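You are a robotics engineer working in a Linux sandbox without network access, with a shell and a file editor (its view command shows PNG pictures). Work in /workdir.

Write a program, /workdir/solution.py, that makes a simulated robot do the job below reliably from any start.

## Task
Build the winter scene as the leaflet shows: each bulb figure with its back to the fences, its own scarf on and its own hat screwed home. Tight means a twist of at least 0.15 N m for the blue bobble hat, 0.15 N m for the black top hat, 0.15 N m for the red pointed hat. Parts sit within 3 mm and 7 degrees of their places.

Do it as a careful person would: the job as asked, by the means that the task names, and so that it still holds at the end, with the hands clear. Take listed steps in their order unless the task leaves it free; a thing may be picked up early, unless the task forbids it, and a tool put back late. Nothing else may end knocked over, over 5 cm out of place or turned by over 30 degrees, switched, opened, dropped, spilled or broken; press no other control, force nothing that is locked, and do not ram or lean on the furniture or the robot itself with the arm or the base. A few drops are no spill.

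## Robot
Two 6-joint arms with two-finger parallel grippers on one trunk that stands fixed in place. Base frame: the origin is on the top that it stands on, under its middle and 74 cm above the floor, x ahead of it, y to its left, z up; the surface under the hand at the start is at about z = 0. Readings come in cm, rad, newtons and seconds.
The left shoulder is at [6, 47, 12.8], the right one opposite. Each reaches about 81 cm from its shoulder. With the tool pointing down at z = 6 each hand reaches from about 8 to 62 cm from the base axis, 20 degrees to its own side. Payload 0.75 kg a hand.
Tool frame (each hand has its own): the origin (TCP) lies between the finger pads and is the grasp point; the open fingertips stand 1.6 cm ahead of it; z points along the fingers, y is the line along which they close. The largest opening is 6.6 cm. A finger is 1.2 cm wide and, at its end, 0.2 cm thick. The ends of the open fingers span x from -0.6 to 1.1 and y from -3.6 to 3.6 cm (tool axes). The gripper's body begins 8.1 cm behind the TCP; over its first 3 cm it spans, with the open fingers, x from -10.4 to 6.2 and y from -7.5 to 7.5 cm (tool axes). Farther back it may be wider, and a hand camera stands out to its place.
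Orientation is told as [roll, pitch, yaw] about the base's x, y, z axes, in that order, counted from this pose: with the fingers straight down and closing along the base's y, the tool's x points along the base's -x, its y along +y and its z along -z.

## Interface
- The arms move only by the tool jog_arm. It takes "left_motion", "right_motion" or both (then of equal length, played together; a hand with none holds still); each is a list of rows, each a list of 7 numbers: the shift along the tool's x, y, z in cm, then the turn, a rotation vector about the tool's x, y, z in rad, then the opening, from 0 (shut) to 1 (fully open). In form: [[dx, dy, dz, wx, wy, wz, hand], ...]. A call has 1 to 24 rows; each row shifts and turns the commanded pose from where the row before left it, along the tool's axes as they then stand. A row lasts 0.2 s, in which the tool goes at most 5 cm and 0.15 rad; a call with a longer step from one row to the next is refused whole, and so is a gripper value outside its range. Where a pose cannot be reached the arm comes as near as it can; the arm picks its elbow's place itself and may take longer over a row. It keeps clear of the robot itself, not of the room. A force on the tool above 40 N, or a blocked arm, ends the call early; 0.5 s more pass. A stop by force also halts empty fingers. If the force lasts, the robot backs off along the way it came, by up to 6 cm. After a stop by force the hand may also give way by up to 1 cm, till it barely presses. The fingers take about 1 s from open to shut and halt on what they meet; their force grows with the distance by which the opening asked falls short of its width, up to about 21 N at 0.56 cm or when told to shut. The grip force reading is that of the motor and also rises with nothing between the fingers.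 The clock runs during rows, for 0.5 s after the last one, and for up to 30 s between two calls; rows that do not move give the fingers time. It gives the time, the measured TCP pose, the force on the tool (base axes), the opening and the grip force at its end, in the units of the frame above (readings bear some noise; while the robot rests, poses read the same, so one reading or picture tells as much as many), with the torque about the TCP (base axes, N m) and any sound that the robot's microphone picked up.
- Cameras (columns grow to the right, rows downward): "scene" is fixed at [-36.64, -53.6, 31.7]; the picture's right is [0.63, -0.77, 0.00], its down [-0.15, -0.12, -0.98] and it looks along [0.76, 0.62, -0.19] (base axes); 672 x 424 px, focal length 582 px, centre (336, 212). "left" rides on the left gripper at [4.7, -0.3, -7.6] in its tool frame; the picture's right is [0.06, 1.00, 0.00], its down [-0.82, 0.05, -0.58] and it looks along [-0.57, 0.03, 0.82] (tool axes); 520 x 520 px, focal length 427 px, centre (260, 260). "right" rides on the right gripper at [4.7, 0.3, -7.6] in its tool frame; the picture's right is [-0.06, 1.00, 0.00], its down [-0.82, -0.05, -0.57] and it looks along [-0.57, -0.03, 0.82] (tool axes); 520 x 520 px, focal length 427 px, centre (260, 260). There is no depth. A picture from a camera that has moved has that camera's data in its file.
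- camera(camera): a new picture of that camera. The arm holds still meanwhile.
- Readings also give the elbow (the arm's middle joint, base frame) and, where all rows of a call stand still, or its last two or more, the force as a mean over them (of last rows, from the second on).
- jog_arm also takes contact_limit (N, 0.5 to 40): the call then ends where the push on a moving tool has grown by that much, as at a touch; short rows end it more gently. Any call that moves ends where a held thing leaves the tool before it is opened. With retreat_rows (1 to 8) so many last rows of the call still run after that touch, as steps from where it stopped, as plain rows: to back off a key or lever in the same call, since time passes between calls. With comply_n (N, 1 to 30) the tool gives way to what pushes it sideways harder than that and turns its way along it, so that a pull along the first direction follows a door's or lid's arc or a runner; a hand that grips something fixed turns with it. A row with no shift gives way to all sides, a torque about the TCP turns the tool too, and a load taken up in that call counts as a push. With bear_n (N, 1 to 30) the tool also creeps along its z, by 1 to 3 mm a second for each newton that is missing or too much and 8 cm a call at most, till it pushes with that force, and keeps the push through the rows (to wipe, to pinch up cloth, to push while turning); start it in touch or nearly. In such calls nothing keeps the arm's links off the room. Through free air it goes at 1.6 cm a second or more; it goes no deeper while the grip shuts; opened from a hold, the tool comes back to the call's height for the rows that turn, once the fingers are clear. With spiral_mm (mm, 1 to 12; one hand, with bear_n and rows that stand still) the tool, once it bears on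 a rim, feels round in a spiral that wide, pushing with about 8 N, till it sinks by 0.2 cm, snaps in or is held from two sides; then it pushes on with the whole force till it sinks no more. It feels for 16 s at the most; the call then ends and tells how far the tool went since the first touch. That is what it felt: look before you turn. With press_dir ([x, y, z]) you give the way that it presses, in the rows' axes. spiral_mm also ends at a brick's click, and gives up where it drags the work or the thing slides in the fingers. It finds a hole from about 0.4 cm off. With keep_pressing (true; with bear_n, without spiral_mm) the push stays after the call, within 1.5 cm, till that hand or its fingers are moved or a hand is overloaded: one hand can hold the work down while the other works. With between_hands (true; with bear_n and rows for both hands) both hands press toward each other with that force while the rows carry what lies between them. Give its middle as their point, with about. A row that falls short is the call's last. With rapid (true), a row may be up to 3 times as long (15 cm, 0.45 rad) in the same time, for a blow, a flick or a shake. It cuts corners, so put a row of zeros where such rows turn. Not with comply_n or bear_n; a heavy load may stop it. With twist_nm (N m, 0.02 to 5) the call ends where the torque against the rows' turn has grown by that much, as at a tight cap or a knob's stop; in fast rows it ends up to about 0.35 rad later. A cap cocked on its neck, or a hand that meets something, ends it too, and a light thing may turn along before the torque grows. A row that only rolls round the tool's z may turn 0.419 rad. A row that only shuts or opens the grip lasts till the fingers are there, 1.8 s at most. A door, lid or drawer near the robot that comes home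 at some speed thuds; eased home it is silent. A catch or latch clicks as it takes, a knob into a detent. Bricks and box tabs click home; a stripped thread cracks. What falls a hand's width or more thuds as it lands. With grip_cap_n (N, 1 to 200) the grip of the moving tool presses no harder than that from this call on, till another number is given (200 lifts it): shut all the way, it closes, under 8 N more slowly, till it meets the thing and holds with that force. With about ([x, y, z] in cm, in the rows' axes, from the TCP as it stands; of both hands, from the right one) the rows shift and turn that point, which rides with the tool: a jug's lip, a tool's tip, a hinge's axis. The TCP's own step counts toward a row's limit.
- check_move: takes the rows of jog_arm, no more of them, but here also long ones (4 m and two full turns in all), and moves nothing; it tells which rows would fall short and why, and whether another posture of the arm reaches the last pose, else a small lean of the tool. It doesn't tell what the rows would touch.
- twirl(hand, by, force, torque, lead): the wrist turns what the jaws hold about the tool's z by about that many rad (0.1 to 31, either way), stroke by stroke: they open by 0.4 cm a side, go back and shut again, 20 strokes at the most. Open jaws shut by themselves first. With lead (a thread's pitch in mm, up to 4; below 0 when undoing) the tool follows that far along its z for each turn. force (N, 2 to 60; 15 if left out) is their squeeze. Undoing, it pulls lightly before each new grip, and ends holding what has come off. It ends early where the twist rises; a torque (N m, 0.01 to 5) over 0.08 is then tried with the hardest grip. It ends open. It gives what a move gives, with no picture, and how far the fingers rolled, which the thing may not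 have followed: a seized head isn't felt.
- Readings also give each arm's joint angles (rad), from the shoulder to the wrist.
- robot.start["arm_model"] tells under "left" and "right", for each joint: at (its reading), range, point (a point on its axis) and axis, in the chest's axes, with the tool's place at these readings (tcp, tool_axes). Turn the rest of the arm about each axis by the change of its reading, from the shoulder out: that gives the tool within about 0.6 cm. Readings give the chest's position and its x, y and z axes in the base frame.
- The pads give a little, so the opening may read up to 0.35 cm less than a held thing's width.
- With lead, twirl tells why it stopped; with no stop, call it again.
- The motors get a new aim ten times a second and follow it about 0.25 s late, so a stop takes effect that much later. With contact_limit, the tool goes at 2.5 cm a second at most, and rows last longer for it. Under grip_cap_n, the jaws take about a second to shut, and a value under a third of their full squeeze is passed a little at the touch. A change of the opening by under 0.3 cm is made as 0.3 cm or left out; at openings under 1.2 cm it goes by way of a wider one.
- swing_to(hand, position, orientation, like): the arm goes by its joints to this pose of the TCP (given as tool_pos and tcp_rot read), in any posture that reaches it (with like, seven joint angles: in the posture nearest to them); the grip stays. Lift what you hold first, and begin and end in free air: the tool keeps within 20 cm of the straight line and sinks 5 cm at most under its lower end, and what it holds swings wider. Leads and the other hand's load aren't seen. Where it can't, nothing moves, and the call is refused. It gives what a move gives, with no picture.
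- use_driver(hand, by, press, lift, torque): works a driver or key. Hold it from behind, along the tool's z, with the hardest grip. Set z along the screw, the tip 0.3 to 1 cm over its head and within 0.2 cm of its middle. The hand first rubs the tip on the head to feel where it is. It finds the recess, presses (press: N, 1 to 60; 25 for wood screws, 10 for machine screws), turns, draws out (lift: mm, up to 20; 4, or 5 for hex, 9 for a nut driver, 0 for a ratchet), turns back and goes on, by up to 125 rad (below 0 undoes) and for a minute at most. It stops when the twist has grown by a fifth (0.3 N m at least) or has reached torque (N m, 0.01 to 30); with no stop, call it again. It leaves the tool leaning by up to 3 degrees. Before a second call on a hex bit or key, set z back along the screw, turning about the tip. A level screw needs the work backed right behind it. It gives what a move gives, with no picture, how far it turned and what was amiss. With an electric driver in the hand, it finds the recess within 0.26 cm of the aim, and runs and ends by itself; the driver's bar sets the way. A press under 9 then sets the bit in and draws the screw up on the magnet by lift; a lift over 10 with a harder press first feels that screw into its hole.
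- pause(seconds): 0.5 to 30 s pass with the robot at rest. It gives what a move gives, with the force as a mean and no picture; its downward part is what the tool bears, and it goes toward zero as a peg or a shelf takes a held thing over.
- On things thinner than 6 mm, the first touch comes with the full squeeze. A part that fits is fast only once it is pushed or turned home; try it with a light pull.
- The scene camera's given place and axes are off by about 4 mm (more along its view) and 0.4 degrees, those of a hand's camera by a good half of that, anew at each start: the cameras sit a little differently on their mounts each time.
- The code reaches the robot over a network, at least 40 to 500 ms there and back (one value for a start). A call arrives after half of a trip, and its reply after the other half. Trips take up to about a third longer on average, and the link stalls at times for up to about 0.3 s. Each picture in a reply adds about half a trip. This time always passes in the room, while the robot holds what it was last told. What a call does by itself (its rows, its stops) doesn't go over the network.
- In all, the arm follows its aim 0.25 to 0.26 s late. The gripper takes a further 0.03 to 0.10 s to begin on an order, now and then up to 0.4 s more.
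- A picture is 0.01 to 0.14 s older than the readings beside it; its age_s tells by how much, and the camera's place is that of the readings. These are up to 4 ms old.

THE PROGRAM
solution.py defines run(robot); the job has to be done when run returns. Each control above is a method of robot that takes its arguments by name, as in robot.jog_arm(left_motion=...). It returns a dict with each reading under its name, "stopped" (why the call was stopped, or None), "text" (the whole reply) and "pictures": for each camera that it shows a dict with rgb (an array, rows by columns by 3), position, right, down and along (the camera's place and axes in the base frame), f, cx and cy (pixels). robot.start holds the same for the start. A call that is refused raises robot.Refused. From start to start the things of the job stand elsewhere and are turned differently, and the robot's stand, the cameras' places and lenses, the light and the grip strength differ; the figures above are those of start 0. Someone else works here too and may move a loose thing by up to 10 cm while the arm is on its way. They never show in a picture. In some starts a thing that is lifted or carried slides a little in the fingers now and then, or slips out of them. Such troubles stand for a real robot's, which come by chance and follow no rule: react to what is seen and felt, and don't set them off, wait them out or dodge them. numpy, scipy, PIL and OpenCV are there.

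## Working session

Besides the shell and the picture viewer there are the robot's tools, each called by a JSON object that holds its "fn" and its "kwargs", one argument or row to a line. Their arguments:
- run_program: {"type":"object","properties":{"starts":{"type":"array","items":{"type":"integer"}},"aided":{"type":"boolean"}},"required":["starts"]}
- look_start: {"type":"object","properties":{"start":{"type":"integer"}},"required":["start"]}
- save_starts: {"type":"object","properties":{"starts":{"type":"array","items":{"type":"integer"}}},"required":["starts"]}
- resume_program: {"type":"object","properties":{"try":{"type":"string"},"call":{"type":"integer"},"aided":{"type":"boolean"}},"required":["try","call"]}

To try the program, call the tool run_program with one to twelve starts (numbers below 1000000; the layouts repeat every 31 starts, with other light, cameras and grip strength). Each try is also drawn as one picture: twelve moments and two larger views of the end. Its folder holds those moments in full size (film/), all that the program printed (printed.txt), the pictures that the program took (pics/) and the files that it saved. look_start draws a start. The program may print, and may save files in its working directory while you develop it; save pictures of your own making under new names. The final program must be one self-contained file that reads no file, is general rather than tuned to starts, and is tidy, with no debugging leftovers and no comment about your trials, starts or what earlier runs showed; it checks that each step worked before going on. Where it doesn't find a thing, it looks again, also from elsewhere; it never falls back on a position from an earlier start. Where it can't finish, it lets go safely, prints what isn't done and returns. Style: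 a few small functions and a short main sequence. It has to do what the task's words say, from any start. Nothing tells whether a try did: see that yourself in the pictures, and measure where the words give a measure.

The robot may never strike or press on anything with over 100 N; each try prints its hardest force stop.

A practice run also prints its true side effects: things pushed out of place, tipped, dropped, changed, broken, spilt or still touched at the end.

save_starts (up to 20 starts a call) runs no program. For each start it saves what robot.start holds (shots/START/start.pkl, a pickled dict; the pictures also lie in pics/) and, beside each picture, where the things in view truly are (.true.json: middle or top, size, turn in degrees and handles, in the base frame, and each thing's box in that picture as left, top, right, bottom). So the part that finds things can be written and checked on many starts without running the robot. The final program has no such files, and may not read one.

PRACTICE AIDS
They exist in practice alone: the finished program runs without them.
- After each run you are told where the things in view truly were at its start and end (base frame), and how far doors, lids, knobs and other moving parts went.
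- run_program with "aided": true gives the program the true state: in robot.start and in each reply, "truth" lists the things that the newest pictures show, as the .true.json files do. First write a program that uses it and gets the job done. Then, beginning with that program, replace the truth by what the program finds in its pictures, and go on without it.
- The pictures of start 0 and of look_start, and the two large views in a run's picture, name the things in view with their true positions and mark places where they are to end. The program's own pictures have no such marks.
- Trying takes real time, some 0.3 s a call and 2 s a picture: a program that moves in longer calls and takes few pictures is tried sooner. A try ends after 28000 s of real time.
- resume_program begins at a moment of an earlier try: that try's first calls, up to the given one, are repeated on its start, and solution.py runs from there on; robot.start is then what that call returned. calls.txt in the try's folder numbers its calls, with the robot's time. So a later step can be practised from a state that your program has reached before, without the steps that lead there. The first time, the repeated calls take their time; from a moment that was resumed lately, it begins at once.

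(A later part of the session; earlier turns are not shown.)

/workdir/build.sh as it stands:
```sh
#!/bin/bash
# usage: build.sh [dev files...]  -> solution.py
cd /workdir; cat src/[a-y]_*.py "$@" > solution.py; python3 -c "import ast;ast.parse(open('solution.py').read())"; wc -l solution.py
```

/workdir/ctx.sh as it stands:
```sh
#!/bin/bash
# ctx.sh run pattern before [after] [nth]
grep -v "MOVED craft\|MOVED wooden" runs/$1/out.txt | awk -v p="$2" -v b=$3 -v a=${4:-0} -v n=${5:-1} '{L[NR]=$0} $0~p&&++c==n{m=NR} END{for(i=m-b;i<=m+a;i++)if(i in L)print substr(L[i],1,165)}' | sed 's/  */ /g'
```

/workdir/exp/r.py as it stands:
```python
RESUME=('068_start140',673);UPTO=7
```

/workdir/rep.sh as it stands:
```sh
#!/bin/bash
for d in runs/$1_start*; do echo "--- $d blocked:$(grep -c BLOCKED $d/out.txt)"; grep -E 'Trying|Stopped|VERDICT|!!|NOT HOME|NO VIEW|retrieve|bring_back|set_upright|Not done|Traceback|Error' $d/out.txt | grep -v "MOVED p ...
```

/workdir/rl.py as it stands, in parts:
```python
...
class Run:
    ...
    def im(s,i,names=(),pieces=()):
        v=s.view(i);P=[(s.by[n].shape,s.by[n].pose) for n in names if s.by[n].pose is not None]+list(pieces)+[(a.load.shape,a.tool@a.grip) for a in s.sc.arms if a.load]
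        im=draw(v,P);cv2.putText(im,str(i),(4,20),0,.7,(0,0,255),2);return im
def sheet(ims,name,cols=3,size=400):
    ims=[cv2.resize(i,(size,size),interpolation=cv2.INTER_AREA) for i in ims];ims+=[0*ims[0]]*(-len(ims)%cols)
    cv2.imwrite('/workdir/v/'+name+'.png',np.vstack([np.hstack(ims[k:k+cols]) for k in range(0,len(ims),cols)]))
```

```bash
cd /workdir && echo "RESUME=('068_start132',990)" > exp/r.py; ./build.sh src/z_main.py exp/log.py exp/r.py
```

```text
2469 solution.py
```

{"fn": "resume_program", "kwargs": {
  "try": "068_start132",
  "call": 990,
  "aided": true
}}

```text
start 132: the program ran to its end; ended at 2295 s after 93 calls; force stops 0; side effects: none; picture: runs/072_start132/film.png
truly, at the start (base frame, cm): pale blue plaque middle [28.6, 4.7, 0.9], turned 20.0 degrees; penguin bulb middle [39.1, 37.8, 6.6], turned -86.0 degrees; yellow scarf ring middle [26.9, -31.3, 2.0], turned 94.0 degrees; snowman bulb middle [39.6, 30.3, 6.6], turned 4.0 degrees; red scarf ring middle [25.8, -15.7, 2.0], turned 94.0 degrees; elf bulb middle [38.5, 45.3, 6.6], turned -86.0 degrees; purple scarf ring middle [26.3, -23.5, 2.0], turned 94.0 degrees; wooden fir tree middle [27.2, 45.3, 4.8], turned -151.0 degrees; wooden fir tree middle [30.7, 29.1, 5.7], turned 94.0 degrees; blue bobble hat middle [34.6, -21.5, 3.1], turned 40.0 degrees; black top hat middle [42.2, -29.4, 2.5], turned 88.0 degrees; red pointed hat middle [34.0, -33.2, 2.2], turned 172.0 degrees; hat board middle [32.3, -23.0, 0.8], turned -86.0 degrees; winter scene leaflet middle [57.6, 9.0, 13.3], turned -89.0 degrees; figure board middle [32.1, 37.3, 1.2], turned -86.0 degrees; yellow t-shirt middle [38.2, -46.9, 3.1], its own corners (two of the hem, then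 the upper outer ends) [[39.3, -50.1, 0.9], [40.0, -47.5, 0.1], [46.8, -41.1, 0.1], [28.2, -49.6, 0.2]], the middle of its top edge [36.5, -42.5, 0.2], 21% lying open
truly, at the end (base frame, cm): pale blue plaque middle [30.8, 3.2, 0.9], turned 18.0 degrees; penguin bulb middle [23.1, -2.3, 6.5], turned 16.0 degrees; yellow scarf ring middle [23.1, -2.2, 7.4], turned -5.0 degrees; snowman bulb middle [31.7, 0.5, 6.5], turned 16.0 degrees; red scarf ring middle [31.7, 0.6, 7.4], turned 106.0 degrees; elf bulb middle [40.2, 3.3, 6.5], turned 18.0 degrees; purple scarf ring middle [40.2, 3.3, 7.4], turned 34.0 degrees; wooden fir tree middle [41.4, 10.8, 5.6], turned -152.0 degrees; craft stick fence middle [24.9, 6.4, 3.9], turned 18.0 degrees; wooden fir tree middle [17.7, 3.1, 5.6], turned -160.0 degrees; craft stick fence middle [33.8, 9.4, 3.9], turned -162.0 degrees; blue bobble hat middle [23.1, -2.3, 12.4], turned 53.0 degrees; black top hat middle [31.7, 0.5, 11.8], turned -89.0 degrees; red pointed hat middle [40.2, 3.3, 13.2], turned 172.0 degrees; yellow t-shirt middle [38.2, -46.9, 3.1], its own corners (two of the hem, then the upper outer ends) [[39.3, -50.1, 0.9], [40.0, -47.5, 0.1], [46.8, -41.1, 0.1], [28.2, -49.6, 0.2]], the middle of its top edge [36.5, -42.5, 0.2], 21% lying open; figure board middle [32.1, 37.2, 1.2], turned -86.0 degrees
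```

```bash
cd /workdir && cut -c1-200 runs/072_start132/out.txt | grep -v "final\|near " | sed 's/  */ /g' | head -40; ./build.sh src/z_main.py exp/log.py
```

```text
 2082 == right tree 2 cpu2 real793 mem417 call991
 2090 plan left p110 @[-0. 0. 3.4] [35. 0. 29.] right p50 @[-0. 0. 7.7] in
 2101 last 2 m0.47(l0.12 s0.63 n83) [ 0.01 -0.02 -0. ] Terr[ 0.26 0.06 -0. ] tilt 99/99
 2107 grasp left 3.83 [-0.04 0. -0.1 ]
 2109 hand_over
 2131 load [3, 4, 5] s0.48 n186 d[ 0.11 -0.08 -0.06] t0.9 y0.0 Tmm[-0.2 -0. 0.5] tilt 37/37
 2144 last 6 m0.42(l0.16 s0.61 n65) [-0.17 0.02 0.19] Terr[-0.06 0.04 -0.14] tilt 36/36
 2150 grasp right 2.27 [-0.02 0. 0.01]
 2198 base s0.91 n61 d[-0.03 -0.03 0. ] t0.0 y0.1
 2198 load [8, 9, 10] s0.55 n187 d[ 0.16 -0.2 0.06] t1.2 y-0.0 Tmm[-0.3 0.5 0.1] tilt 1/1
 2216 lineup 18s d[0.04 0.01 0.07] t0.2 y-0.4
 2229 home d[0.39 0.05 0.03] t0.7 y-0.6 [-0.3 1.4 6.3] 2.27
 2235 == right tree 3 cpu11 real862 mem417 call1064
 2249 review
 2295 VERDICT OK cpu24 real894
2468 solution.py
```

{"fn": "run_program", "kwargs": {
  "starts": [146,147,148,150,154,111,163,155,156,157],
  "aided": true
}}

```text
start 146: the program ran to its end; ended at 2134 s after 1085 calls; force stops 0; side effects: none; picture: runs/073_start146/film.png
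truly, at the start (base frame, cm): pale blue plaque middle [26.6, 6.9, 0.9], turned -36.0 degrees; penguin bulb middle [49.4, 38.6, 6.6], turned 157.0 degrees; yellow scarf ring middle [31.0, -30.3, 2.0], turned 90.0 degrees; snowman bulb middle [46.8, 15.6, 2.6], turned -162.0 degrees; red scarf ring middle [31.0, -14.7, 2.0], turned 90.0 degrees; elf bulb middle [40.3, 49.0, 6.6], turned 100.0 degrees; purple scarf ring middle [31.0, -22.5, 2.0], turned 90.0 degrees; wooden fir tree middle [37.3, 36.9, 5.7], turned -85.0 degrees; craft stick fence middle [28.5, 45.5, 4.0], turned -91.0 degrees; wooden fir tree middle [35.4, 31.5, 5.7], turned 89.0 degrees; craft stick fence middle [28.4, 33.5, 4.0], turned -91.0 degrees; blue bobble hat middle [48.1, -16.0, 3.1], turned 76.0 degrees; black top hat middle [48.7, -30.2, 2.5], turned -46.0 degrees; red pointed hat middle [38.5, -14.1, 2.2], turned -167.0 degrees; hat board middle [37.0, -22.5, 0.8], turned -90.0 degrees; figure board middle [37.5, 39.4, 1.2], turned -91.0 degrees
truly, at the end (base frame, cm): pale blue plaque middle [29.1, 7.7, 0.9], turned -36.0 degrees; penguin bulb middle [20.2, 10.7, 6.5], turned -38.0 degrees; yellow scarf ring middle [20.3, 10.7, 7.4], turned -87.0 degrees; snowman bulb middle [27.5, 5.5, 6.5], turned -38.0 degrees; red scarf ring middle [27.6, 5.5, 7.4], turned 79.0 degrees; elf bulb middle [34.8, 0.2, 6.5], turned -38.0 degrees; purple scarf ring middle [34.8, 0.1, 7.4], turned 132.0 degrees; wooden fir tree middle [21.4, 18.3, 5.6], turned -111.0 degrees; craft stick fence middle [35.9, 9.1, 3.9], turned 144.0 degrees; wooden fir tree middle [41.6, 3.7, 5.6], turned -62.0 degrees; craft stick fence middle [28.2, 14.5, 3.9], turned 144.0 degrees; blue bobble hat middle [20.2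, 10.7, 12.4], turned -132.0 degrees; black top hat middle [27.5, 5.5, 11.8], turned -61.0 degrees; red pointed hat middle [34.8, 0.2, 13.2], turned -142.0 degrees; yellow t-shirt middle [43.2, -46.9, 3.1], its own corners (two of the hem, then the upper outer ends) [[44.3, -50.1, 0.9], [45.0, -47.5, 0.1], [51.8, -41.1, 0.1], [33.2, -49.6, 0.2]], the middle of its top edge [41.5, -42.5, 0.2], 21% lying open; figure board middle [37.3, 39.5, 1.2], turned -91.0 degrees

start 147: the program ran to its end; ended at 2480 s after 1222 calls; force stops 0; side effects: none; picture: runs/073_start147/film.png
truly, at the start (base frame, cm): pale blue plaque middle [33.8, -1.6, 0.9], turned -72.0 degrees; penguin bulb middle [45.0, 29.5, 6.6], turned -88.0 degrees; yellow scarf ring middle [31.8, -40.3, 2.0], turned 90.0 degrees; snowman bulb middle [45.2, 22.0, 6.6], turned 2.0 degrees; red scarf ring middle [31.9, -24.7, 2.0], turned 90.0 degrees; elf bulb middle [62.1, 36.0, 2.6], turned 39.0 degrees; purple scarf ring middle [31.9, -32.5, 2.0], turned 90.0 degrees; wooden fir tree middle [35.7, 37.2, 5.7], turned 92.0 degrees; craft stick fence middle [28.8, 35.0, 4.0], turned -88.0 degrees; wooden fir tree middle [36.2, 21.2, 5.7], turned 92.0 degrees; craft stick fence middle [29.1, 23.0, 4.0], turned -88.0 degrees; blue bobble hat middle [40.0, -38.6, 3.1], turned -23.0 degrees; black top hat middle [46.9, -39.7, 2.5], turned -100.0 degrees; red pointed hat middle [46.5, -26.3, 2.2], turned -122.0 degrees; hat board middle [37.9, -32.5, 0.8], turned -90.0 degrees; figure board middle [38.0, 29.3, 1.2], turned -88.0 degrees
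truly, at the end (base frame, cm): pale blue plaque middle [34.0, -1.5, 0.9], turned -72.0 degrees; penguin bulb middle [28.5, 6.2, 6.5], turned -74.0 degrees; yellow scarf ring middle [28.5, 6.2, 7.4], turned -109.0 degrees; snowman bulb middle [31.3, -2.4, 6.5], turned -74.0 degrees; red scarf ring middle [31.3, -2.4, 7.4], turned -92.0 degrees; elf bulb middle [34.1, -11.0, 6.5], turned -72.0 degrees; purple scarf ring middle [34.1, -11.1, 7.4], turned -81.0 degrees; wooden fir tree middle [33.8, 11.6, 5.6], turned 25.0 degrees; craft stick fence middle [37.3, 4.5, 3.9], turned 109.0 degrees; wooden fir tree middle [41.7, -12.1, 5.6], turned 102.0 degrees; craft stick fence middle [40.2, -4.4, 3.9], turned -72.0 degrees; blue bobble hat middle [28.5, 6.2, 12.4], turned -66.0 degrees; black top hat middle [31.3, -2.4, 11.8], turned 179.0 degrees; red pointed hat middle [34.1, -11.0, 13.2], turned -137.0 degrees; red tea towel middle [39.2, 53.5, 1.7], its own corners [[39.8, 44.3, 0.8], [22.1, 50.2, 0.9], [58.8, 54.6, 0.1], [38.8, 44.5, 0.1]], 37% lying open; yellow t-shirt middle [43.2, -56.9, 3.1], its own corners (two of the hem, then the upper outer ends) [[44.3, -60.1, 0.9], [45.0, -57.5, 0.1], [51.8, -51.1, 0.1], [33.2, -59.6, 0.2]], the middle of its top edge [41.5, -52.5, 0.2], 21% lying open

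start 148: the program ran to its end; ended at 3305 s after 1639 calls; force stops 0; side effects: none; picture: runs/073_start148/film.png
truly, at the start (base frame, cm): pale blue plaque middle [28.3, 4.7, 0.9], turned -168.0 degrees; penguin bulb middle [44.0, 37.5, 6.6], turned -90.0 degrees; yellow scarf ring middle [31.9, -31.4, 2.0], turned 95.0 degrees; snowman bulb middle [44.0, 30.0, 6.6], turned 0.0 degrees; red scarf ring middle [30.6, -15.8, 2.0], turned 95.0 degrees; elf bulb middle [44.1, 45.0, 6.6], turned -90.0 degrees; purple scarf ring middle [31.3, -23.6, 2.0], turned 95.0 degrees; wooden fir tree middle [39.9, 44.6, 2.6], turned -123.0 degrees; craft stick fence middle [28.0, 43.5, 4.0], turned -90.0 degrees; wooden fir tree middle [36.6, 34.2, 5.7], turned 68.0 degrees; craft stick fence middle [28.0, 31.5, 4.0], turned -90.0 degrees; blue bobble hat middle [39.6, -22.3, 3.1], turned -10.0 degrees; black top hat middle [38.6, -29.5, 2.5], turned 86.0 degrees; red pointed hat middle [46.8, -16.8, 2.2], turned -34.0 degrees; hat board middle [37.2, -23.1, 0.8], turned -85.0 degrees; figure board middle [37.0, 37.5, 1.2], turned -90.0 degrees
truly, at the end (base frame, cm): pale blue plaque middle [30.8, 5.4, 0.9], turned -169.0 degrees; penguin bulb middle [39.0, 9.9, 6.5], turned -171.0 degrees; yellow scarf ring middle [39.1, 9.9, 7.4], turned 88.0 degrees; snowman bulb middle [30.2, 8.1, 6.5], turned -171.0 degrees; red scarf ring middle [30.3, 8.1, 7.4], turned 73.0 degrees; elf bulb middle [21.4, 6.4, 6.5], turned -169.0 degrees; purple scarf ring middle [21.4, 6.4, 7.4], turned -45.0 degrees; wooden fir tree middle [19.3, -1.0, 5.6], turned 153.0 degrees; craft stick fence middle [36.4, 1.4, 3.9], turned 12.0 degrees; wooden fir tree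 middle [43.9, 3.9, 5.6], turned -171.0 degrees; craft stick fence middle [27.2, -0.4, 3.9], turned 12.0 degrees; blue bobble hat middle [39.0, 9.9, 12.4], turned 101.0 degrees; black top hat middle [30.2, 8.1, 11.8], turned -164.0 degrees; red pointed hat middle [21.4, 6.4, 13.2], turned -167.0 degrees; yellow t-shirt middle [43.2, -46.9, 3.1], its own corners (two of the hem, then the upper outer ends) [[44.3, -50.1, 0.9], [45.0, -47.5, 0.1], [51.8, -41.1, 0.1], [33.2, -49.6, 0.2]], the middle of its top edge [41.5, -42.5, 0.2], 21% lying open; figure board middle [36.9, 37.6, 1.2], turned -90.0 degrees

start 150: the program ran to its end; ended at 2825 s after 1180 calls; force stops 0; side effects: none; picture: runs/073_start150/film.png
truly, at the start (base frame, cm): pale blue plaque middle [25.9, 8.0, 0.9], turned 135.0 degrees; penguin bulb middle [39.4, 37.9, 6.6], turned -91.0 degrees; yellow scarf ring middle [26.0, -30.3, 2.0], turned 90.0 degrees; snowman bulb middle [39.2, 30.4, 6.6], turned -1.0 degrees; red scarf ring middle [26.0, -14.7, 2.0], turned 90.0 degrees; elf bulb middle [39.6, 45.4, 6.6], turned -91.0 degrees; purple scarf ring middle [26.0, -22.5, 2.0], turned 90.0 degrees; wooden fir tree middle [30.6, 46.1, 5.7], turned 89.0 degrees; craft stick fence middle [23.5, 44.3, 4.0], turned -91.0 degrees; wooden fir tree middle [30.2, 30.1, 5.7], turned 89.0 degrees; craft stick fence middle [23.3, 32.3, 4.0], turned -91.0 degrees; blue bobble hat middle [44.1, -26.5, 3.1], turned 2.0 degrees; black top hat middle [34.6, -23.2, 2.5], turned -137.0 degrees; red pointed hat middle [43.2, -19.1, 2.2], turned -65.0 degrees; hat board middle [32.0, -22.5, 0.8], turned -90.0 degrees; winter scene leaflet middle [58.0, 7.5, 13.3], turned -90.0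 degrees
truly, at the end (base frame, cm): pale blue plaque middle [26.0, 7.9, 0.9], turned 134.0 degrees; penguin bulb middle [34.2, 3.4, 6.5], turned 132.0 degrees; yellow scarf ring middle [34.3, 3.3, 7.4], turned -73.0 degrees; snowman bulb middle [28.0, 9.9, 6.5], turned 132.0 degrees; red scarf ring middle [28.0, 9.8, 7.4], turned 53.0 degrees; elf bulb middle [21.7, 16.3, 6.5], turned 132.0 degrees; purple scarf ring middle [21.7, 16.4, 7.4], turned 27.0 degrees; wooden fir tree middle [31.8, -3.9, 5.6], turned 162.0 degrees; craft stick fence middle [25.7, 1.0, 3.9], turned 134.0 degrees; wooden fir tree middle [14.5, 14.1, 5.6], turned 60.0 degrees; craft stick fence middle [19.1, 7.8, 3.9], turned -46.0 degrees; blue bobble hat middle [34.2, 3.4, 12.4], turned -99.0 degrees; black top hat middle [28.0, 9.9, 11.8], turned -146.0 degrees; red pointed hat middle [21.7, 16.3, 13.2], turned -52.0 degrees; yellow t-shirt middle [38.2, -46.9, 3.1], its own corners (two of the hem, then the upper outer ends) [[39.3, -50.1, 0.9], [40.0, -47.5, 0.1], [46.8, -41.1, 0.1], [28.2, -49.6, 0.2]], the middle of its top edge [36.5, -42.5, 0.2], 21% lying open; figure board middle [32.3, 38.1, 1.2], turned -92.0 degrees

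start 154: the program ran to its end; ended at 2231 s after 1115 calls; force stops 0; side effects: none; picture: runs/073_start154/film.png
truly, at the start (base frame, cm): pale blue plaque middle [30.1, 9.3, 0.9], turned -15.0 degrees; penguin bulb middle [39.5, 37.5, 6.6], turned -90.0 degrees; yellow scarf ring middle [26.0, -30.3, 2.0], turned 90.0 degrees; snowman bulb middle [39.4, 30.0, 6.6], turned 0.0 degrees; red scarf ring middle [26.0, -14.7, 2.0], turned 90.0 degrees; elf bulb middle [39.5, 45.0, 6.6], turned -90.0 degrees; purple scarf ring middle [26.0, -22.5, 2.0], turned 90.0 degrees; wooden fir tree middle [32.1, 37.4, 5.7], turned -143.0 degrees; wooden fir tree middle [21.3, 21.4, 1.7], turned 77.0 degrees; craft stick fence middle [23.3, 31.6, 4.0], turned -90.0 degrees; blue bobble hat middle [44.7, -24.1, 3.1], turned -178.0 degrees; black top hat middle [34.5, -13.5, 2.5], turned 0.0 degrees; red pointed hat middle [37.1, -20.6, 2.2], turned 2.0 degrees; figure board middle [32.5, 37.5, 1.2], turned -90.0 degrees; hat board middle [32.0, -22.5, 0.8], turned -90.0 degrees; winter scene leaflet middle [58.0, 7.5, 13.3], turned -90.0 degrees
truly, at the end (base frame, cm): pale blue plaque middle [30.1, 9.4, 0.9], turned -16.0 degrees; penguin bulb middle [20.7, 9.1, 6.5], turned -18.0 degrees; yellow scarf ring middle [20.7, 9.1, 7.4], turned -64.0 degrees; snowman bulb middle [29.4, 6.7, 6.5], turned -18.0 degrees; red scarf ring middle [29.4, 6.6, 7.4], turned 70.0 degrees; elf bulb middle [38.0, 4.2, 6.5], turned -18.0 degrees; purple scarf ring middle [38.0, 4.2, 7.4], turned 61.0 degrees; wooden fir tree middle [19.1, 16.7, 5.6], turned -137.0 degrees; craft stick fence middle [36.0, 12.9, 3.9], turned 165.0 degrees; wooden fir tree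 middle [43.3, 9.8, 5.6], turned -170.0 degrees; craft stick fence middle [27.0, 15.5, 3.9], turned 165.0 degrees; blue bobble hat middle [20.7, 9.1, 12.4], turned 132.0 degrees; black top hat middle [29.4, 6.7, 11.8], turned 4.0 degrees; red pointed hat middle [38.0, 4.2, 13.2], turned 179.0 degrees; yellow t-shirt middle [38.2, -46.9, 3.1], its own corners (two of the hem, then the upper outer ends) [[39.3, -50.1, 0.9], [40.0, -47.5, 0.1], [46.8, -41.1, 0.1], [28.2, -49.6, 0.2]], the middle of its top edge [36.5, -42.5, 0.2], 21% lying open; figure board middle [32.4, 37.7, 1.2], turned -90.0 degrees

start 111: the program ran to its end; ended at 2047 s after 987 calls; force stops 0; side effects: none; picture: runs/073_start111/film.png
truly, at the start (base frame, cm): pale blue plaque middle [27.1, 7.2, 0.9], turned 85.0 degrees; penguin bulb middle [39.0, 37.5, 6.6], turned -90.0 degrees; yellow scarf ring middle [26.0, -30.3, 2.0], turned 90.0 degrees; snowman bulb middle [43.9, 28.0, 6.6], turned -3.0 degrees; red scarf ring middle [26.0, -14.7, 2.0], turned 90.0 degrees; elf bulb middle [39.0, 45.0, 6.6], turned -90.0 degrees; wooden fir tree middle [30.0, 45.5, 5.7], turned 90.0 degrees; craft stick fence middle [23.0, 43.5, 4.0], turned -90.0 degrees; wooden fir tree middle [31.8, 27.4, 5.7], turned -163.0 degrees; craft stick fence middle [23.0, 31.5, 4.0], turned -90.0 degrees; blue bobble hat middle [40.1, -22.9, 3.1], turned 46.0 degrees; black top hat middle [41.7, -32.9, 2.5], turned 101.0 degrees; red pointed hat middle [46.9, -13.6, 1.4], turned 66.0 degrees; hat board middle [32.0, -22.5, 0.8], turned -90.0 degrees; figure board middle [32.0, 37.5, 1.2], turned -90.0 degrees; winter scene leaflet middle [58.0, 7.5, 13.3], turned -90.0 degrees
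truly, at the end (base frame, cm): pale blue plaque middle [27.1, 7.3, 0.9], turned 84.0 degrees; penguin bulb middle [28.9, -1.9, 6.5], turned 82.0 degrees; yellow scarf ring middle [28.9, -2.0, 7.4], turned 82.0 degrees; snowman bulb middle [29.9, 7.0, 6.5], turned 82.0 degrees; red scarf ring middle [29.9, 7.0, 7.4], turned 89.0 degrees; elf bulb middle [30.8, 15.9, 6.5], turned 84.0 degrees; purple scarf ring middle [30.9, 16.0, 7.4], turned 25.0 degrees; wooden fir tree middle [21.8, -4.6, 5.6], turned 136.0 degrees; craft stick fence middle [21.7, 3.1, 3.9], turned 84.0 degrees; wooden fir tree middle [24.5, 20.2, 5.6], turned 34.0 degrees; craft stick fence middle [22.7, 12.5, 3.9], turned -96.0 degrees; blue bobble hat middle [28.9, -1.9, 12.4], turned 127.0 degrees; black top hat middle [29.9, 7.0, 11.8], turned 121.0 degrees; red pointed hat middle [30.8, 15.9, 13.2], turned 151.0 degrees; yellow t-shirt middle [38.2, -46.9, 3.1], its own corners (two of the hem, then the upper outer ends) [[39.3, -50.1, 0.9], [40.0, -47.5, 0.1], [46.8, -41.1, 0.1], [28.2, -49.6, 0.2]], the middle of its top edge [36.5, -42.5, 0.2], 21% lying open; figure board middle [31.9, 37.5, 1.2], turned -90.0 degrees

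start 163: the program ran to its end; ended at 2192 s after 1078 calls; force stops 0; side effects: none; picture: runs/073_start163/film.png
truly, at the start (base frame, cm): pale blue plaque middle [28.6, 4.6, 0.9], turned 20.0 degrees; penguin bulb middle [39.1, 37.8, 6.6], turned -86.0 degrees; yellow scarf ring middle [26.9, -31.3, 2.0], turned 94.0 degrees; snowman bulb middle [39.6, 30.3, 6.6], turned 4.0 degrees; elf bulb middle [38.5, 45.2, 6.6], turned -86.0 degrees; purple scarf ring middle [26.3, -23.5, 2.0], turned 94.0 degrees; wooden fir tree middle [27.2, 45.3, 4.8], turned -151.0 degrees; craft stick fence middle [22.6, 42.6, 4.0], turned -86.0 degrees; wooden fir tree middle [30.7, 29.1, 5.7], turned 94.0 degrees; craft stick fence middle [23.6, 30.6, 4.0], turned -86.0 degrees; blue bobble hat middle [34.6, -21.5, 3.1], turned 40.0 degrees; black top hat middle [42.2, -29.5, 2.5], turned 88.0 degrees; red pointed hat middle [34.0, -33.2, 2.2], turned 172.0 degrees; winter scene leaflet middle [57.6, 9.0, 13.3], turned -89.0 degrees; hat board middle [32.3, -23.0, 0.8], turned -86.0 degrees; figure board middle [32.1, 37.3, 1.2], turned -86.0 degrees
truly, at the end (base frame, cm): pale blue plaque middle [31.3, 3.8, 0.9], turned 20.0 degrees; penguin bulb middle [23.8, -1.9, 6.5], turned 18.0 degrees; snowman bulb middle [32.2, 1.2, 6.5], turned 18.0 degrees; red scarf ring middle [32.2, 1.2, 7.4], turned 96.0 degrees; elf bulb middle [40.6, 4.3, 6.5], turned 19.0 degrees; purple scarf ring middle [40.6, 4.3, 7.4], turned 94.0 degrees; wooden fir tree middle [41.7, 11.9, 5.6], turned -149.0 degrees; craft stick fence middle [25.1, 6.9, 3.9], turned 20.0 degrees; wooden fir tree middle [18.2, 3.4, 5.6], turned -179.0 degrees; craft stick fence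 middle [34.0, 10.2, 3.9], turned -160.0 degrees; blue bobble hat middle [23.8, -1.9, 12.4], turned 65.0 degrees; black top hat middle [32.2, 1.2, 11.8], turned -60.0 degrees; red pointed hat middle [40.6, 4.3, 13.2], turned -179.0 degrees; yellow t-shirt middle [38.2, -46.9, 3.1], its own corners (two of the hem, then the upper outer ends) [[39.3, -50.1, 0.9], [40.0, -47.5, 0.1], [46.8, -41.1, 0.1], [28.2, -49.6, 0.2]], the middle of its top edge [36.5, -42.5, 0.2], 21% lying open; figure board middle [32.1, 37.2, 1.2], turned -86.0 degrees; red tea towel middle [34.2, 63.5, 1.7], its own corners [[34.8, 54.3, 0.8], [17.1, 60.2, 0.9], [53.8, 64.6, 0.1], [33.8, 54.5, 0.1]], 37% lying open

start 155: the program ran to its end; ended at 2399 s after 1163 calls; force stops 0; side effects: none; picture: runs/073_start155/film.png
truly, at the start (base frame, cm): pale blue plaque middle [26.8, 6.3, 0.9], turned -8.0 degrees; penguin bulb middle [44.4, 37.1, 6.6], turned -89.0 degrees; yellow scarf ring middle [31.0, -30.3, 2.0], turned 90.0 degrees; snowman bulb middle [44.5, 29.6, 6.6], turned 1.0 degrees; red scarf ring middle [31.0, -14.7, 2.0], turned 90.0 degrees; elf bulb middle [44.3, 44.6, 6.6], turned -89.0 degrees; purple scarf ring middle [31.0, -22.5, 2.0], turned 90.0 degrees; wooden fir tree middle [35.2, 49.6, 4.9], turned 1.0 degrees; craft stick fence middle [28.4, 42.9, 4.0], turned -89.0 degrees; wooden fir tree middle [35.5, 29.0, 5.7], turned 91.0 degrees; craft stick fence middle [28.5, 30.9, 4.0], turned -89.0 degrees; blue bobble hat middle [48.2, -17.1, 3.1], turned -9.0 degrees; black top hat middle [23.2, -10.2, 2.2], turned 83.0 degrees; red pointed hat middle [42.3, -12.0, 2.2], turned 80.0 degrees; hat board middle [37.0, -22.5, 0.8], turned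 -90.0 degrees; figure board middle [37.4, 37.1, 1.2], turned -89.0 degrees
truly, at the end (base frame, cm): pale blue plaque middle [29.9, 7.1, 0.9], turned -11.0 degrees; penguin bulb middle [20.5, 6.0, 6.5], turned -12.0 degrees; yellow scarf ring middle [20.5, 6.0, 7.4], turned -64.0 degrees; snowman bulb middle [29.4, 4.3, 6.5], turned -12.0 degrees; red scarf ring middle [29.4, 4.3, 7.4], turned -91.0 degrees; elf bulb middle [38.2, 2.7, 6.5], turned -10.0 degrees; purple scarf ring middle [38.3, 2.7, 7.4], turned -93.0 degrees; wooden fir tree middle [42.9, 8.7, 5.6], turned 106.0 degrees; craft stick fence middle [26.2, 12.9, 3.9], turned 170.0 degrees; wooden fir tree middle [18.3, 13.2, 5.6], turned 94.0 degrees; craft stick fence middle [35.4, 11.1, 3.9], turned 169.0 degrees; blue bobble hat middle [20.5, 6.0, 12.4], turned 26.0 degrees; black top hat middle [29.4, 4.3, 11.8], turned 45.0 degrees; red pointed hat middle [38.2, 2.7, 13.2], turned 162.0 degrees; yellow t-shirt middle [43.2, -46.9, 3.1], its own corners (two of the hem, then the upper outer ends) [[44.3, -50.1, 0.9], [45.0, -47.5, 0.1], [51.8, -41.1, 0.1], [33.2, -49.6, 0.2]], the middle of its top edge [41.5, -42.5, 0.2], 21% lying open; figure board middle [37.4, 37.1, 1.2], turned -89.0 degrees

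start 156: the program ran to its end; ended at 2222 s after 1116 calls; force stops 0; side effects: none; picture: runs/073_start156/film.png
truly, at the start (base frame, cm): pale blue plaque middle [24.3, 2.2, 0.9], turned 169.0 degrees; penguin bulb middle [45.2, 33.8, 6.6], turned -91.0 degrees; yellow scarf ring middle [31.5, -35.9, 2.0], turned 90.0 degrees; snowman bulb middle [45.1, 26.3, 6.6], turned -1.0 degrees; red scarf ring middle [31.6, -20.3, 2.0], turned 90.0 degrees; elf bulb middle [50.8, 44.2, 6.6], turned 68.0 degrees; purple scarf ring middle [31.6, -28.1, 2.0], turned 90.0 degrees; wooden fir tree middle [38.2, 34.9, 5.7], turned -143.0 degrees; craft stick fence middle [29.4, 40.1, 4.0], turned -91.0 degrees; wooden fir tree middle [36.0, 26.0, 5.7], turned 89.0 degrees; craft stick fence middle [29.1, 28.1, 4.0], turned -91.0 degrees; blue bobble hat middle [45.9, -27.9, 3.1], turned 4.0 degrees; black top hat middle [46.5, -36.0, 2.5], turned 86.0 degrees; red pointed hat middle [46.5, -14.9, 1.7], turned -51.0 degrees; hat board middle [37.6, -28.1, 0.8], turned -90.0 degrees; winter scene leaflet middle [63.0, 2.5, 13.3], turned -90.0 degrees
truly, at the end (base frame, cm): pale blue plaque middle [28.0, 3.6, 0.9], turned 168.0 degrees; penguin bulb middle [37.3, 4.4, 6.5], turned 166.0 degrees; yellow scarf ring middle [37.3, 4.4, 7.4], turned -89.0 degrees; snowman bulb middle [28.6, 6.3, 6.5], turned 166.0 degrees; red scarf ring middle [28.6, 6.3, 7.4], turned -79.0 degrees; elf bulb middle [19.8, 8.2, 6.5], turned 166.0 degrees; purple scarf ring middle [19.7, 8.2, 7.4], turned 144.0 degrees; wooden fir tree middle [14.9, 2.3, 5.6], turned 78.0 degrees; craft stick fence middle [31.5, -2.3, 3.9], turned -12.0 degrees; wooden fir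 tree middle [39.3, -3.0, 5.6], turned -13.0 degrees; craft stick fence middle [22.3, -0.3, 3.9], turned -12.0 degrees; blue bobble hat middle [37.3, 4.4, 12.4], turned 165.0 degrees; black top hat middle [28.6, 6.3, 11.8], turned 22.0 degrees; red pointed hat middle [19.8, 8.2, 13.2], turned 166.0 degrees; yellow t-shirt middle [43.2, -51.9, 3.1], its own corners (two of the hem, then the upper outer ends) [[44.3, -55.1, 0.9], [45.0, -52.5, 0.1], [51.8, -46.1, 0.1], [33.2, -54.6, 0.2]], the middle of its top edge [41.5, -47.5, 0.2], 21% lying open; figure board middle [38.4, 34.0, 1.2], turned -91.0 degrees

start 157: the program ran to its end; ended at 3232 s after 1422 calls; force stops 0; side effects: none; picture: runs/073_start157/film.png
truly, at the start (base frame, cm): pale blue plaque middle [23.7, -2.2, 0.9], turned 13.0 degrees; penguin bulb middle [43.9, 27.4, 6.6], turned -93.0 degrees; yellow scarf ring middle [32.5, -41.5, 2.0], turned 92.0 degrees; snowman bulb middle [43.6, 20.0, 6.6], turned -3.0 degrees; red scarf ring middle [31.9, -25.9, 2.0], turned 92.0 degrees; elf bulb middle [44.3, 34.9, 6.6], turned -93.0 degrees; purple scarf ring middle [32.2, -33.7, 2.0], turned 92.0 degrees; wooden fir tree middle [35.3, 35.9, 5.7], turned 87.0 degrees; craft stick fence middle [28.2, 34.2, 4.0], turned -93.0 degrees; wooden fir tree middle [33.2, 29.5, 5.7], turned -165.0 degrees; craft stick fence middle [27.7, 22.2, 4.0], turned -93.0 degrees; blue bobble hat middle [52.6, -29.2, 2.8], turned -68.0 degrees; black top hat middle [44.8, -20.2, 2.3], turned 82.0 degrees; red pointed hat middle [38.8, -29.0, 2.2], turned -102.0 degrees; figure board middle [36.9, 27.8, 1.2], turned -93.0 degrees; hat board middle [38.2, -33.5, 0.8], turned -88.0 degrees
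truly, at the end (base frame, cm): pale blue plaque middle [27.3, -3.4, 0.9], turned 14.0 degrees; penguin bulb middle [19.2, -8.3, 6.5], turned 11.0 degrees; yellow scarf ring middle [19.2, -8.3, 7.4], turned -175.0 degrees; snowman bulb middle [28.0, -6.2, 6.5], turned 12.0 degrees; red scarf ring middle [27.9, -6.2, 7.4], turned -145.0 degrees; elf bulb middle [36.7, -4.0, 6.5], turned 12.0 degrees; purple scarf ring middle [36.7, -4.1, 7.4], turned -144.0 degrees; wooden fir tree middle [14.2, -2.6, 5.6], turned 40.0 degrees; craft stick fence middle [21.6, 0.3, 3.9], turned -166.0 degrees; wooden fir tree middle [38.5, 3.4, 5.6], turned 51.0 degrees; craft stick fence middle [30.6, 2.6, 3.9], turned -167.0 degrees; blue bobble hat middle [19.2, -8.3, 12.4], turned 75.0 degrees; black top hat middle [28.0, -6.2, 11.8], turned 47.0 degrees; red pointed hat middle [36.7, -4.0, 13.2], turned -155.0 degrees; red tea towel middle [39.2, 53.5, 1.7], its own corners [[39.8, 44.3, 0.8], [22.1, 50.2, 0.9], [58.8, 54.6, 0.1], [38.8, 44.5, 0.1]], 37% lying open; yellow t-shirt middle [43.2, -56.9, 3.1], its own corners (two of the hem, then the upper outer ends) [[44.3, -60.1, 0.9], [45.0, -57.5, 0.1], [51.8, -51.1, 0.1], [33.2, -59.6, 0.2]], the middle of its top edge [41.5, -52.5, 0.2], 21% lying open
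```

```bash
cd /workdir; ./rep.sh 073 170 8
```

```text
--- runs/073_start111 blocked:1
 2047  VERDICT OK cpu223 real1322
--- runs/073_start146 blocked:2
 1651   set_upright
 1681   set_upright
 2134  VERDICT OK cpu194 real1283
--- runs/073_start147 blocked:7
 2274   NOT HOME d[0.   0.02 0.38] t0.3 y-0.5 [ 2.8 -3.6  1.6] 2.24
 2480  VERDICT OK cpu237 real1494
--- runs/073_start148 blocked:4
  300   !! stopped in row 6 (left hand): the held thing left the tool;  [] [(array([ 0.23, -0.05,  1.51, -0.03,  1.7 ,  2.18]), array([39., 39., 27.]), array([-0.9, -0.2,
Trying again: the penguin has slipped out of the fingers.
 1193   NOT HOME d[0.4  0.06 0.23] t0.4 y-0.6 [-3.   5.9 11.6] 2.43
 1508   NOT HOME d[-0.15 -0.26  0.48] t0.2 y0.3 [1.3 2.5 3. ] 5.62
 1617   NOT HOME d[-0.01  0.12  1.3 ] t0.6 y0.2 [ 3.3 10.7  1. ] 5.4
 2496   NOT HOME d[0.03 0.07 0.31] t0.8 y0.1 [ 5.2 -7.7 10.7] 0.73
 2550   set_upright
 3305  VERDICT OK cpu331 real1835
--- runs/073_start150 blocked:3
  942   NOT HOME d[-0.08 -0.03  1.13] t0.2 y0.1 [0.8 2.5 2.5] 5.67
Trying again: the fingers have missed the purple scarf.
 1622   NOT HOME d[ 0.02 -0.07  0.94] t0.8 y0.2 [ 3.1 10.7  2.5] 3.33
 2825  VERDICT OK cpu222 real1520
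--- runs/073_start154 blocked:2
  813   set_upright
 2231  VERDICT OK cpu257 real1436
--- runs/073_start155 blocked:2
  695   !!  [' row 23 (row 23: joint 5 at its end (1 is at the shoulder); short by 1.4 cm and 0.07 rad)'] [(array([-1.02, -0.41,  2.02,  1.79,  2.2 , -1.24]), array([26.,
 1611   !!MOVED snowman bulb [29.8, 4.8, 6.5] -10.0 0 -> [29.5, 4.5, 6.5] -12.0 0
 1611   !!MOVED red scarf ring [29.8, 4.8, 7.4] -88.0 1 -> [29.5, 4.5, 7.4] -90.0 1
 1611   !!MOVED elf bulb [38.7, 3.5, 6.5] -9.0 0 -> [38.5, 3.0, 6.5] -10.0 0
 1611   !!MOVED purple scarf ring [38.7, 3.6, 7.4] -92.0 5 -> [38.5, 3.0, 7.4] -93.0 1
 1611   !!MOVED black top hat [29.8, 4.8, 11.8] 47.0 0 -> [29.5, 4.5, 11.8] 46.0 0
 1618   retrieve
 1666   !!MOVED elf bulb [38.5, 3.0, 6.5] -10.0 0 -> [38.3, 2.7, 6.5] -10.0 0
--- runs/073_start156 blocked:1
 2018   NOT HOME d[-0.06 -0.05  0.33] t1.0 y0.0 [ 2.5 -4.8  2.5] 2.26
 2222  VERDICT OK cpu201 real1348
--- runs/073_start157 blocked:19
Trying again: the snowman does not go into its place.
 3138   set_upright
 3232  VERDICT OK cpu276 real1775
--- runs/073_start163 blocked:0
  704   NOT HOME d[0.08 0.16 0.75] t0.7 y-0.1 [2.6 4.3 2.7] 5.66
Trying again: the top hat is no longer where it was.
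 1738   set_upright
 2192  VERDICT OK cpu226 real1364
```

```bash
cd /workdir && grep VERDICT runs/073_start155/out.txt; ./ctx.sh 073_start155 "MOVED snowman" 12 22;  echo; ./ctx.sh 073_start163 "no longer" 6 0
```

```text
 2399  VERDICT OK cpu246 real1467
 1462 == pointed hat 2 cpu150 real975 mem417 call726
 1470 near [135, 136] m1.14(l0.47 s0.68 n171) Terr[-0.09 -0.11 -0.1 ] tilt 0/0 | d[-0.01 -0.01 -0.04] t0.4 y2.8
 1482 last 137 m0.76(l0.31 s0.76 n87) [-0.02 -0.03 -0.01] Terr[-0.08 -0.12 -0.07] tilt 0/0
 1506 shut 2 ['[-0.11 0.06 -0.27]', '[0.05 0.04 0.01]'] 0.13
 1560 ease True [-0.08 -0.14 -0.57]
 1562 ease True [0.03 0.02 0.58]
 1564 shut 3 ['[-0.08 -0.14 -0.57]', '[0.03 0.02 0.58]', '[ 0.03 -0.03 0.04]'] -0.03
 1584 turned 0.84 of 1.92 -> 12.3 left True [' w3.32 tq0.13', '! w3.32 tq-0.11']
 1591 shut 2 ['[ 0.07 -0.12 -0.28]', '[ 0.07 0.09 -0.05]'] 0.13
 1602 turned 0.40 of 0.42 -> 12.7 left True ['! w3.32 tq-0.11', '! w3.36 tq0.17']
 1608 == pointed hat 3 cpu151 real1036 mem417 call793
 1611 !!MOVED pale blue plaque [30.2, 7.6, 0.9] -8.0 0 -> [30.0, 7.3, 0.9] -10.0 0
 1611 !!MOVED snowman bulb [29.8, 4.8, 6.5] -10.0 0 -> [29.5, 4.5, 6.5] -12.0 0
 1611 !!MOVED red scarf ring [29.8, 4.8, 7.4] -88.0 1 -> [29.5, 4.5, 7.4] -90.0 1
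 1611 !!MOVED elf bulb [38.7, 3.5, 6.5] -9.0 0 -> [38.5, 3.0, 6.5] -10.0 0
 1611 !!MOVED purple scarf ring [38.7, 3.6, 7.4] -92.0 5 -> [38.5, 3.0, 7.4] -93.0 1
 1611 !!MOVED black top hat [29.8, 4.8, 11.8] 47.0 0 -> [29.5, 4.5, 11.8] 46.0 0
 1618 near [138, 139] m1.13(l0.50 s0.64 n159) Terr[-0.11 -0.08 -0.11] tilt 0/0 | d[ 0.49 -0.17 -0.04] t0.4 y4.5
 1618 retrieve
 1625 last 140 m0.63(l0.30 s0.69 n73) [ 0.03 -0.05 0.01] Terr[-0.08 -0.13 -0.1 ] tilt 0/0
 1639 turned 0.07 of 1.92 -> 12.8 left True ['! w3.36 tq0.17', '! w3.48 tq-0.05']
 1656 turned 0.38 of 0.42 -> 13.1 left True ['! w3.48 tq-0.05', '! w3.32 tq0.05']
 1662 == pointed hat 4 cpu153 real1057 mem417 call821
 1666 !!MOVED elf bulb [38.5, 3.0, 6.5] -10.0 0 -> [38.3, 2.7, 6.5] -10.0 0
 1666 !!MOVED purple scarf ring [38.5, 3.0, 7.4] -93.0 1 -> [38.3, 2.7, 7.4] -94.0 1
 1670 near [141, 142] m1.19(l0.49 s0.70 n168) Terr[-0.06 -0.07 -0.08] tilt 0/0 | d[ 0.79 -0.27 -0. ] t0.4 y4.9
 1670 retrieve
 1682 near [143, 144] m0.48(l-0.00 s0.64 n113) Terr[-0.03 -0.04 -0.09] tilt 5/0 yaw-5 | d[ 0.12 -0.55 0.03] t5.2 y-7.2
 1682 find elf [143, 144] m0.44(l0.05 s0.58 n101) face Terr[-0.02 -0.03 -0.2 ] tilt 3/0 yaw1
 1688 near [143, 144, 145] m0.72(l0.01 s0.71 n188) face Terr[-0.12 -0.15 -0.04] tilt 0/0 yaw-3 | d[-0.35 -1.01 0.06] t0.0 y-5.5
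 1688 find elf [143, 144, 145] m0.64(l0.08 s0.56 n149) Terr[-0.11 -0.1 -0.25] tilt 0/0 yaw104
 1698 near [143, 144, 145, 146] m0.60(l-0.01 s0.61 n225) face Terr[-0.09 -0.12 -0.01] tilt 0/0 yaw3 | d[-0.32 -0.97 0.09] t0.0 y0.4
 1698 find elf [143, 144, 145, 146] m0.70(l0.13 s0.58 n208) face Terr[-0.09 -0.11 -0.01] tilt 0/0 yaw-0
 1698 bring_back
 1698 == elf 3 cpu164 real1085 mem417 call836

 1052 == bobble hat 3 cpu127 real794 mem417 call529
 1058 near [109, 110] m0.93(l0.52 s0.50 n124) Terr[-0.05 -0.05 0.02] tilt 0/0 | d[-0.01 0.03 0.1 ] t0.5 y0.2
 1058 == top hat 1 cpu128 real797 mem417 call534
 1066 near [111, 112] m0.87(l0.38 s0.62 n119) Terr[-0.13 -0.08 0.18] tilt 0/0 
 1066 find top hat [111, 112] m0.88(l0.38 s0.62 n120) Terr[-0.13 -0.08 0.18] tilt 0/0
 1066 plan right p10 @[0. 0. 1.7] in
Trying again: the top hat is no longer where it was.
```

```bash
cd /workdir && ./ctx.sh 073_start157 "does not go into" 46 0 | cut -c1-120; ./ctx.sh 073_start150 "missed the purple" 10 0
```

```text
 410 plan left p10 @[-0. 0. 10.2] in
 417 last 50 m0.60(l0.26 s0.71 n71) [ 0.03 0.01 -0. ] Terr[-0.21 0.09 -0.16] tilt 0/0 yaw2
 424 grasp left 2.47 [-0. -0.1 0.08]
 453 base s0.97 n213 d[-0.01 -0. 0.01] t0.0 y0.1
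 453 load [52, 53, 54] s0.73 n283 d[0.02 0.02 0.34] t0.9 y-2.8 Tmm[0.8 0.4 0.4] tilt 1/0 yaw-1
 475 lineup 22s d[ 0. -0.01 0.17] t0.4 y0.3
 482 BLOCKED d[ 0.05 -0.1 0.85] t0.8 y0.4
 485 ease True [ 0.28 -0.01 0.51]
 500 base s1.00 n197 d[-0.02 0. 0. ] t0.0 y-0.1
 500 load [55, 56, 57] s0.71 n290 d[-0.06 0.05 0.01] t1.0 y0.6 Tmm[0.8 0.4 0.5] tilt 0/0 yaw0
 541 lineup 42s d[ 0.04 0.08 -0.18] t0.6 y0.0
 546 BLOCKED d[0.01 0.07 1. ] t0.3 y0.0
 558 base s0.99 n221 d[-0.01 -0. 0. ] t0.0 y0.0
 558 load [58, 59, 60] s0.66 n260 d[ 0.05 -0.23 -0.01] t1.9 y-2.0 Tmm[ 0.2 0.2 -0.4] tilt 1/0 yaw-1
 580 lineup 23s d[-0. -0. -0.04] t0.2 y0.1
 585 BLOCKED d[-0. -0.06 1.04] t0.2 y0.0
 608 base s0.86 n201 d[0.01 0.01 0.02] t0.0 y0.1
 608 load [61, 62, 63] s0.69 n272 d[-0.03 0.05 -0.04] t0.8 y-1.7 Tmm[1.2 0.7 0.1] tilt 1/1 yaw1
 620 lineup 12s d[-0.03 0.02 -0.09] t0.3 y-0.1
 624 BLOCKED d[ 0. -0.12 1.04] t0.3 y-0.1
 653 base s0.99 n226 d[-0.01 -0.01 -0.02] t0.0 y0.0
 653 load [64, 65, 66] s0.70 n262 d[-0.01 0.33 -0.05] t2.2 y-0.7 Tmm[ 0.9 0. -0.5] tilt 2/3 yaw0
 668 lineup 14s d[-0.02 0.01 0.06] t0.1 y-0.1
 674 BLOCKED d[-0.05 -0.17 0.94] t0.4 y-0.1
 688 base s1.00 n229 d[0.02 0. 0.01] t0.0 y-0.1
 688 load [67, 68, 69] s0.64 n257 d[-0. 0.07 0.09] t0.7 y-2.1 Tmm[0.1 0.3 0.1] tilt 1/1 yaw-1
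 725 lineup 37s d[-0.03 -0. 0.23] t0.3 y0.3
 732 BLOCKED d[ 0.04 -0.26 1.09] t0.4 y0.3
 747 base s1.00 n253 d[-0. -0. -0.] t0.0 y0.1
 747 load [70, 71, 72] s0.61 n228 d[-0. -0.24 -0.03] t1.9 y0.4 Tmm[ 0.8 1. -0.5] tilt 2/1 yaw0
 772 lineup 25s d[0.02 0.04 0.12] t0.5 y-0.1
 778 BLOCKED d[-0.01 -0.01 1.07] t0.9 y-0.1
 781 ease True [ 0.22 -0.08 0.77]
 807 base s0.96 n241 d[-0.02 -0. 0. ] t0.0 y0.0
 807 load [73, 74, 75] s0.66 n235 d[ 0.23 -0.34 -0.01] t3.7 y-10.3 Tmm[-0.2 1. -0.5] tilt 5/3 yaw-9
 837 lineup 30s d[-0.02 0.02 0.05] t0.2 y-0.2
 843 BLOCKED d[-0.06 -0.16 1.09] t0.7 y-0.2
 870 base s0.99 n199 d[ 0.01 -0. 0.01] t0.0 y-0.0
 870 load [76, 77, 78] s0.72 n254 d[-0.17 -0.04 -0.03] t2.3 y8.5 Tmm[ 0.1 0.7 -0.1] tilt 2/2 yaw-0
 884 lineup 14s d[-0.01 -0.04 0.05] t0.8 y0.2
 890 BLOCKED d[ 0.09 -0.08 1.02] t0.3 y0.2
 893 ease True [-0.12 -0.01 -0.72]
 902 base s1.00 n231 d[ 0.01 -0.02 -0.01] t0.0 y-0.0
 902 load [79, 80, 81] s0.67 n262 d[-0.02 -0.18 0.02] t1.7 y-0.1 Tmm[ 0.5 0.9 -0.3] tilt 1/0 yaw0
 936 lineup 34s d[-0.07 0.04 -0.04] t0.2 y-0.3
 941 BLOCKED d[-0.14 -0.03 1.03] t0.1 y-0.3
Trying again: the snowman does not go into its place.
 975 load [90, 91, 92] s0.57 n144 d[ 0.11 0.09 -0.02] t2.0 y-0.0 Tmm[-0.8 -0.7 0.7] tilt 2/2
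 1000 home d[ 0.17 -0.12 0.06] t1.2 y-0.3 [0.9 6.9 9.5] 5.67
 1005 == red scarf 2 cpu121 real755 mem418 call421
 1025 near [93, 94] m1.00(l0.30 s0.79 n132) Terr[-0. 0.11 0.02] tilt 0/0 | d[ 0.04 -0.08 0.06] t0.3 y-1.2
 1025 == purple scarf 1 cpu122 real762 mem418 call427
 1043 near [95, 96] m1.12(l0.44 s0.68 n149) Terr[ 0.39 0.03 -0.03] tilt 0/0 
 1043 plan left p40 @[0. 0. 0.8] in
 1060 last 97 m0.80(l0.34 s0.79 n87) [-0.12 -0.03 0.01] Terr[ 0.27 0. -0.02] tilt 0/0
 1062 ease False [-0.63 0.26 2.59]
 1068 MISSED None want 5.55
Trying again: the fingers have missed the purple scarf.
```

```bash
cd /workdir && ./ctx.sh 073_start163 "no longer" 0 14 | cut -c1-150; ./ctx.sh 073_start150 "missed the purple" 0 14 | cut -c1-150; python3 -c "
from rl import *
r=Run('073_start163');s=Run('073_start150')
sheet([r.im(i,['top hat']) for i in (112,113)]+[s.im(i,['purple scarf']) for i in (96,97)],'a',4,380)
print(s.log[97]['read']['left_joint angles'],s.log[97]['read']['left_tool_pos'],s.log[97]['read']['right_tool_pos'])"
```

```text
Trying again: the top hat is no longer where it was.
 1083 review
 1108 near red scarf [115, 116, 117, 118] m1.02(l0.27 s0.74 n224) Terr[ 0. -0.05 -0.02] tilt 0/1 | d[-0.11 0.01 -0.02] t0.0 y-2.8
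 1108 near purple scarf [115, 116, 117, 118] m1.06(l0.23 s0.83 n191) Terr[ 0.05 -0. -0.07] tilt 0/1 | d[-0.13 0.1 -0.07] t0.0 y0.0
 1108 near bobble hat [115, 116, 117, 118] m1.20(l0.55 s0.65 n235) Terr[-0.05 -0.02 -0.01] tilt 0/0 | d[-0.01 0.06 0.05] t0.0 y-0.0
 1108 == pointed hat 1 cpu133 real818 mem417 call556
 1121 near [119, 120] m1.06(l0.40 s0.66 n212) Terr[-0.18 -0.04 0.08] tilt 109/109 
 1121 plan right p70 @[0. 0. 1.7] in
 1127 last 121 m0.50(l0.26 s0.54 n65) [ 0.08 -0.04 0.02] Terr[-0.1 -0.08 0.1 ] tilt 109/109
 1132 grasp right 3.39 [0.03 0. 0.13]
 1154 base s0.64 n97 d[ 0. -0.07 0.02] t0.1 y0.0
 1154 load [123, 124, 125] s0.62 n164 d[ 0.34 0.02 -0.01] t0.4 y0.0 Tmm[ 0.2 0.4 -0.4] tilt 1/1
 1161 lineup 6s d[-0.04 -0.06 -0.16] t0.4 y0.6
 1172 home d[-0.14 0.04 -0.08] t1.0 y0.3 [-1.3 -0.3 5. ] 3.42
 1177 == pointed hat 2 cpu136 real850 mem417 call595
Trying again: the fingers have missed the purple scarf.
 1079 review
 1113 near elf [99, 100, 101, 102] m1.20(l0.44 s0.75 n399) face Terr[-0.03 -0.02 -0.13] tilt 0/0 yaw-2 | d[-0.07 -0.04 -0.08] t0.0 y-1.9
 1113 near yellow scarf [99, 100, 101, 102] m1.06(l0.24 s0.89 n138) Terr[ 0.07 0.1 -0.02] tilt 0/2 | d[ 0.02 0.15 -0.02] t0.0 y1.9
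 1113 near red scarf [99, 100, 101, 102] m1.13(l0.35 s0.78 n209) Terr[-0.02 0.05 -0.02] tilt 0/0 | d[ 0.04 -0.12 -0.03] t0.0 y-0.0
 1113 == purple scarf 2 cpu128 real794 mem418 call458
 1129 near [103, 104] m0.98(l0.44 s0.62 n131) Terr[ 0.41 0.04 -0.07] tilt 0/0 
 1129 plan left p40 @[0. 0. 0.8] in
 1150 last 105 m0.68(l0.32 s0.70 n77) [-0.16 -0.03 0.01] Terr[ 0.25 0.01 -0.06] tilt 0/0
 1158 grasp left 5.52 [0.04 0. 0.05]
 1196 base s0.54 n139 d[ 0.02 -0.07 -0.02] t0.2 y-0.0
 1196 load [107, 108, 109] s0.45 n107 d[-0.01 0.26 0.03] t2.9 y0.0 Tmm[2.2 0.3 0.1] tilt 3/0
 1218 home d[-0.17 -0.04 -0.04] t0.9 y-0.2 [-1. 3.1 15.6] 5.49
 1225 == purple scarf 3 cpu133 real839 mem418 call506
 1236 near [110, 111] m0.93(l0.28 s0.78 n124) Terr[-0.09 0.05 -0. ] tilt 0/3 | d[-0.12 0.07 0.01] t0.2 y0.4
[1.227, 0.923, 0.0, 0.838, 0.272, 0.714, 2.759] [26.09, -19.57, 5.25] [26.43, -30.35, 14.95]
```

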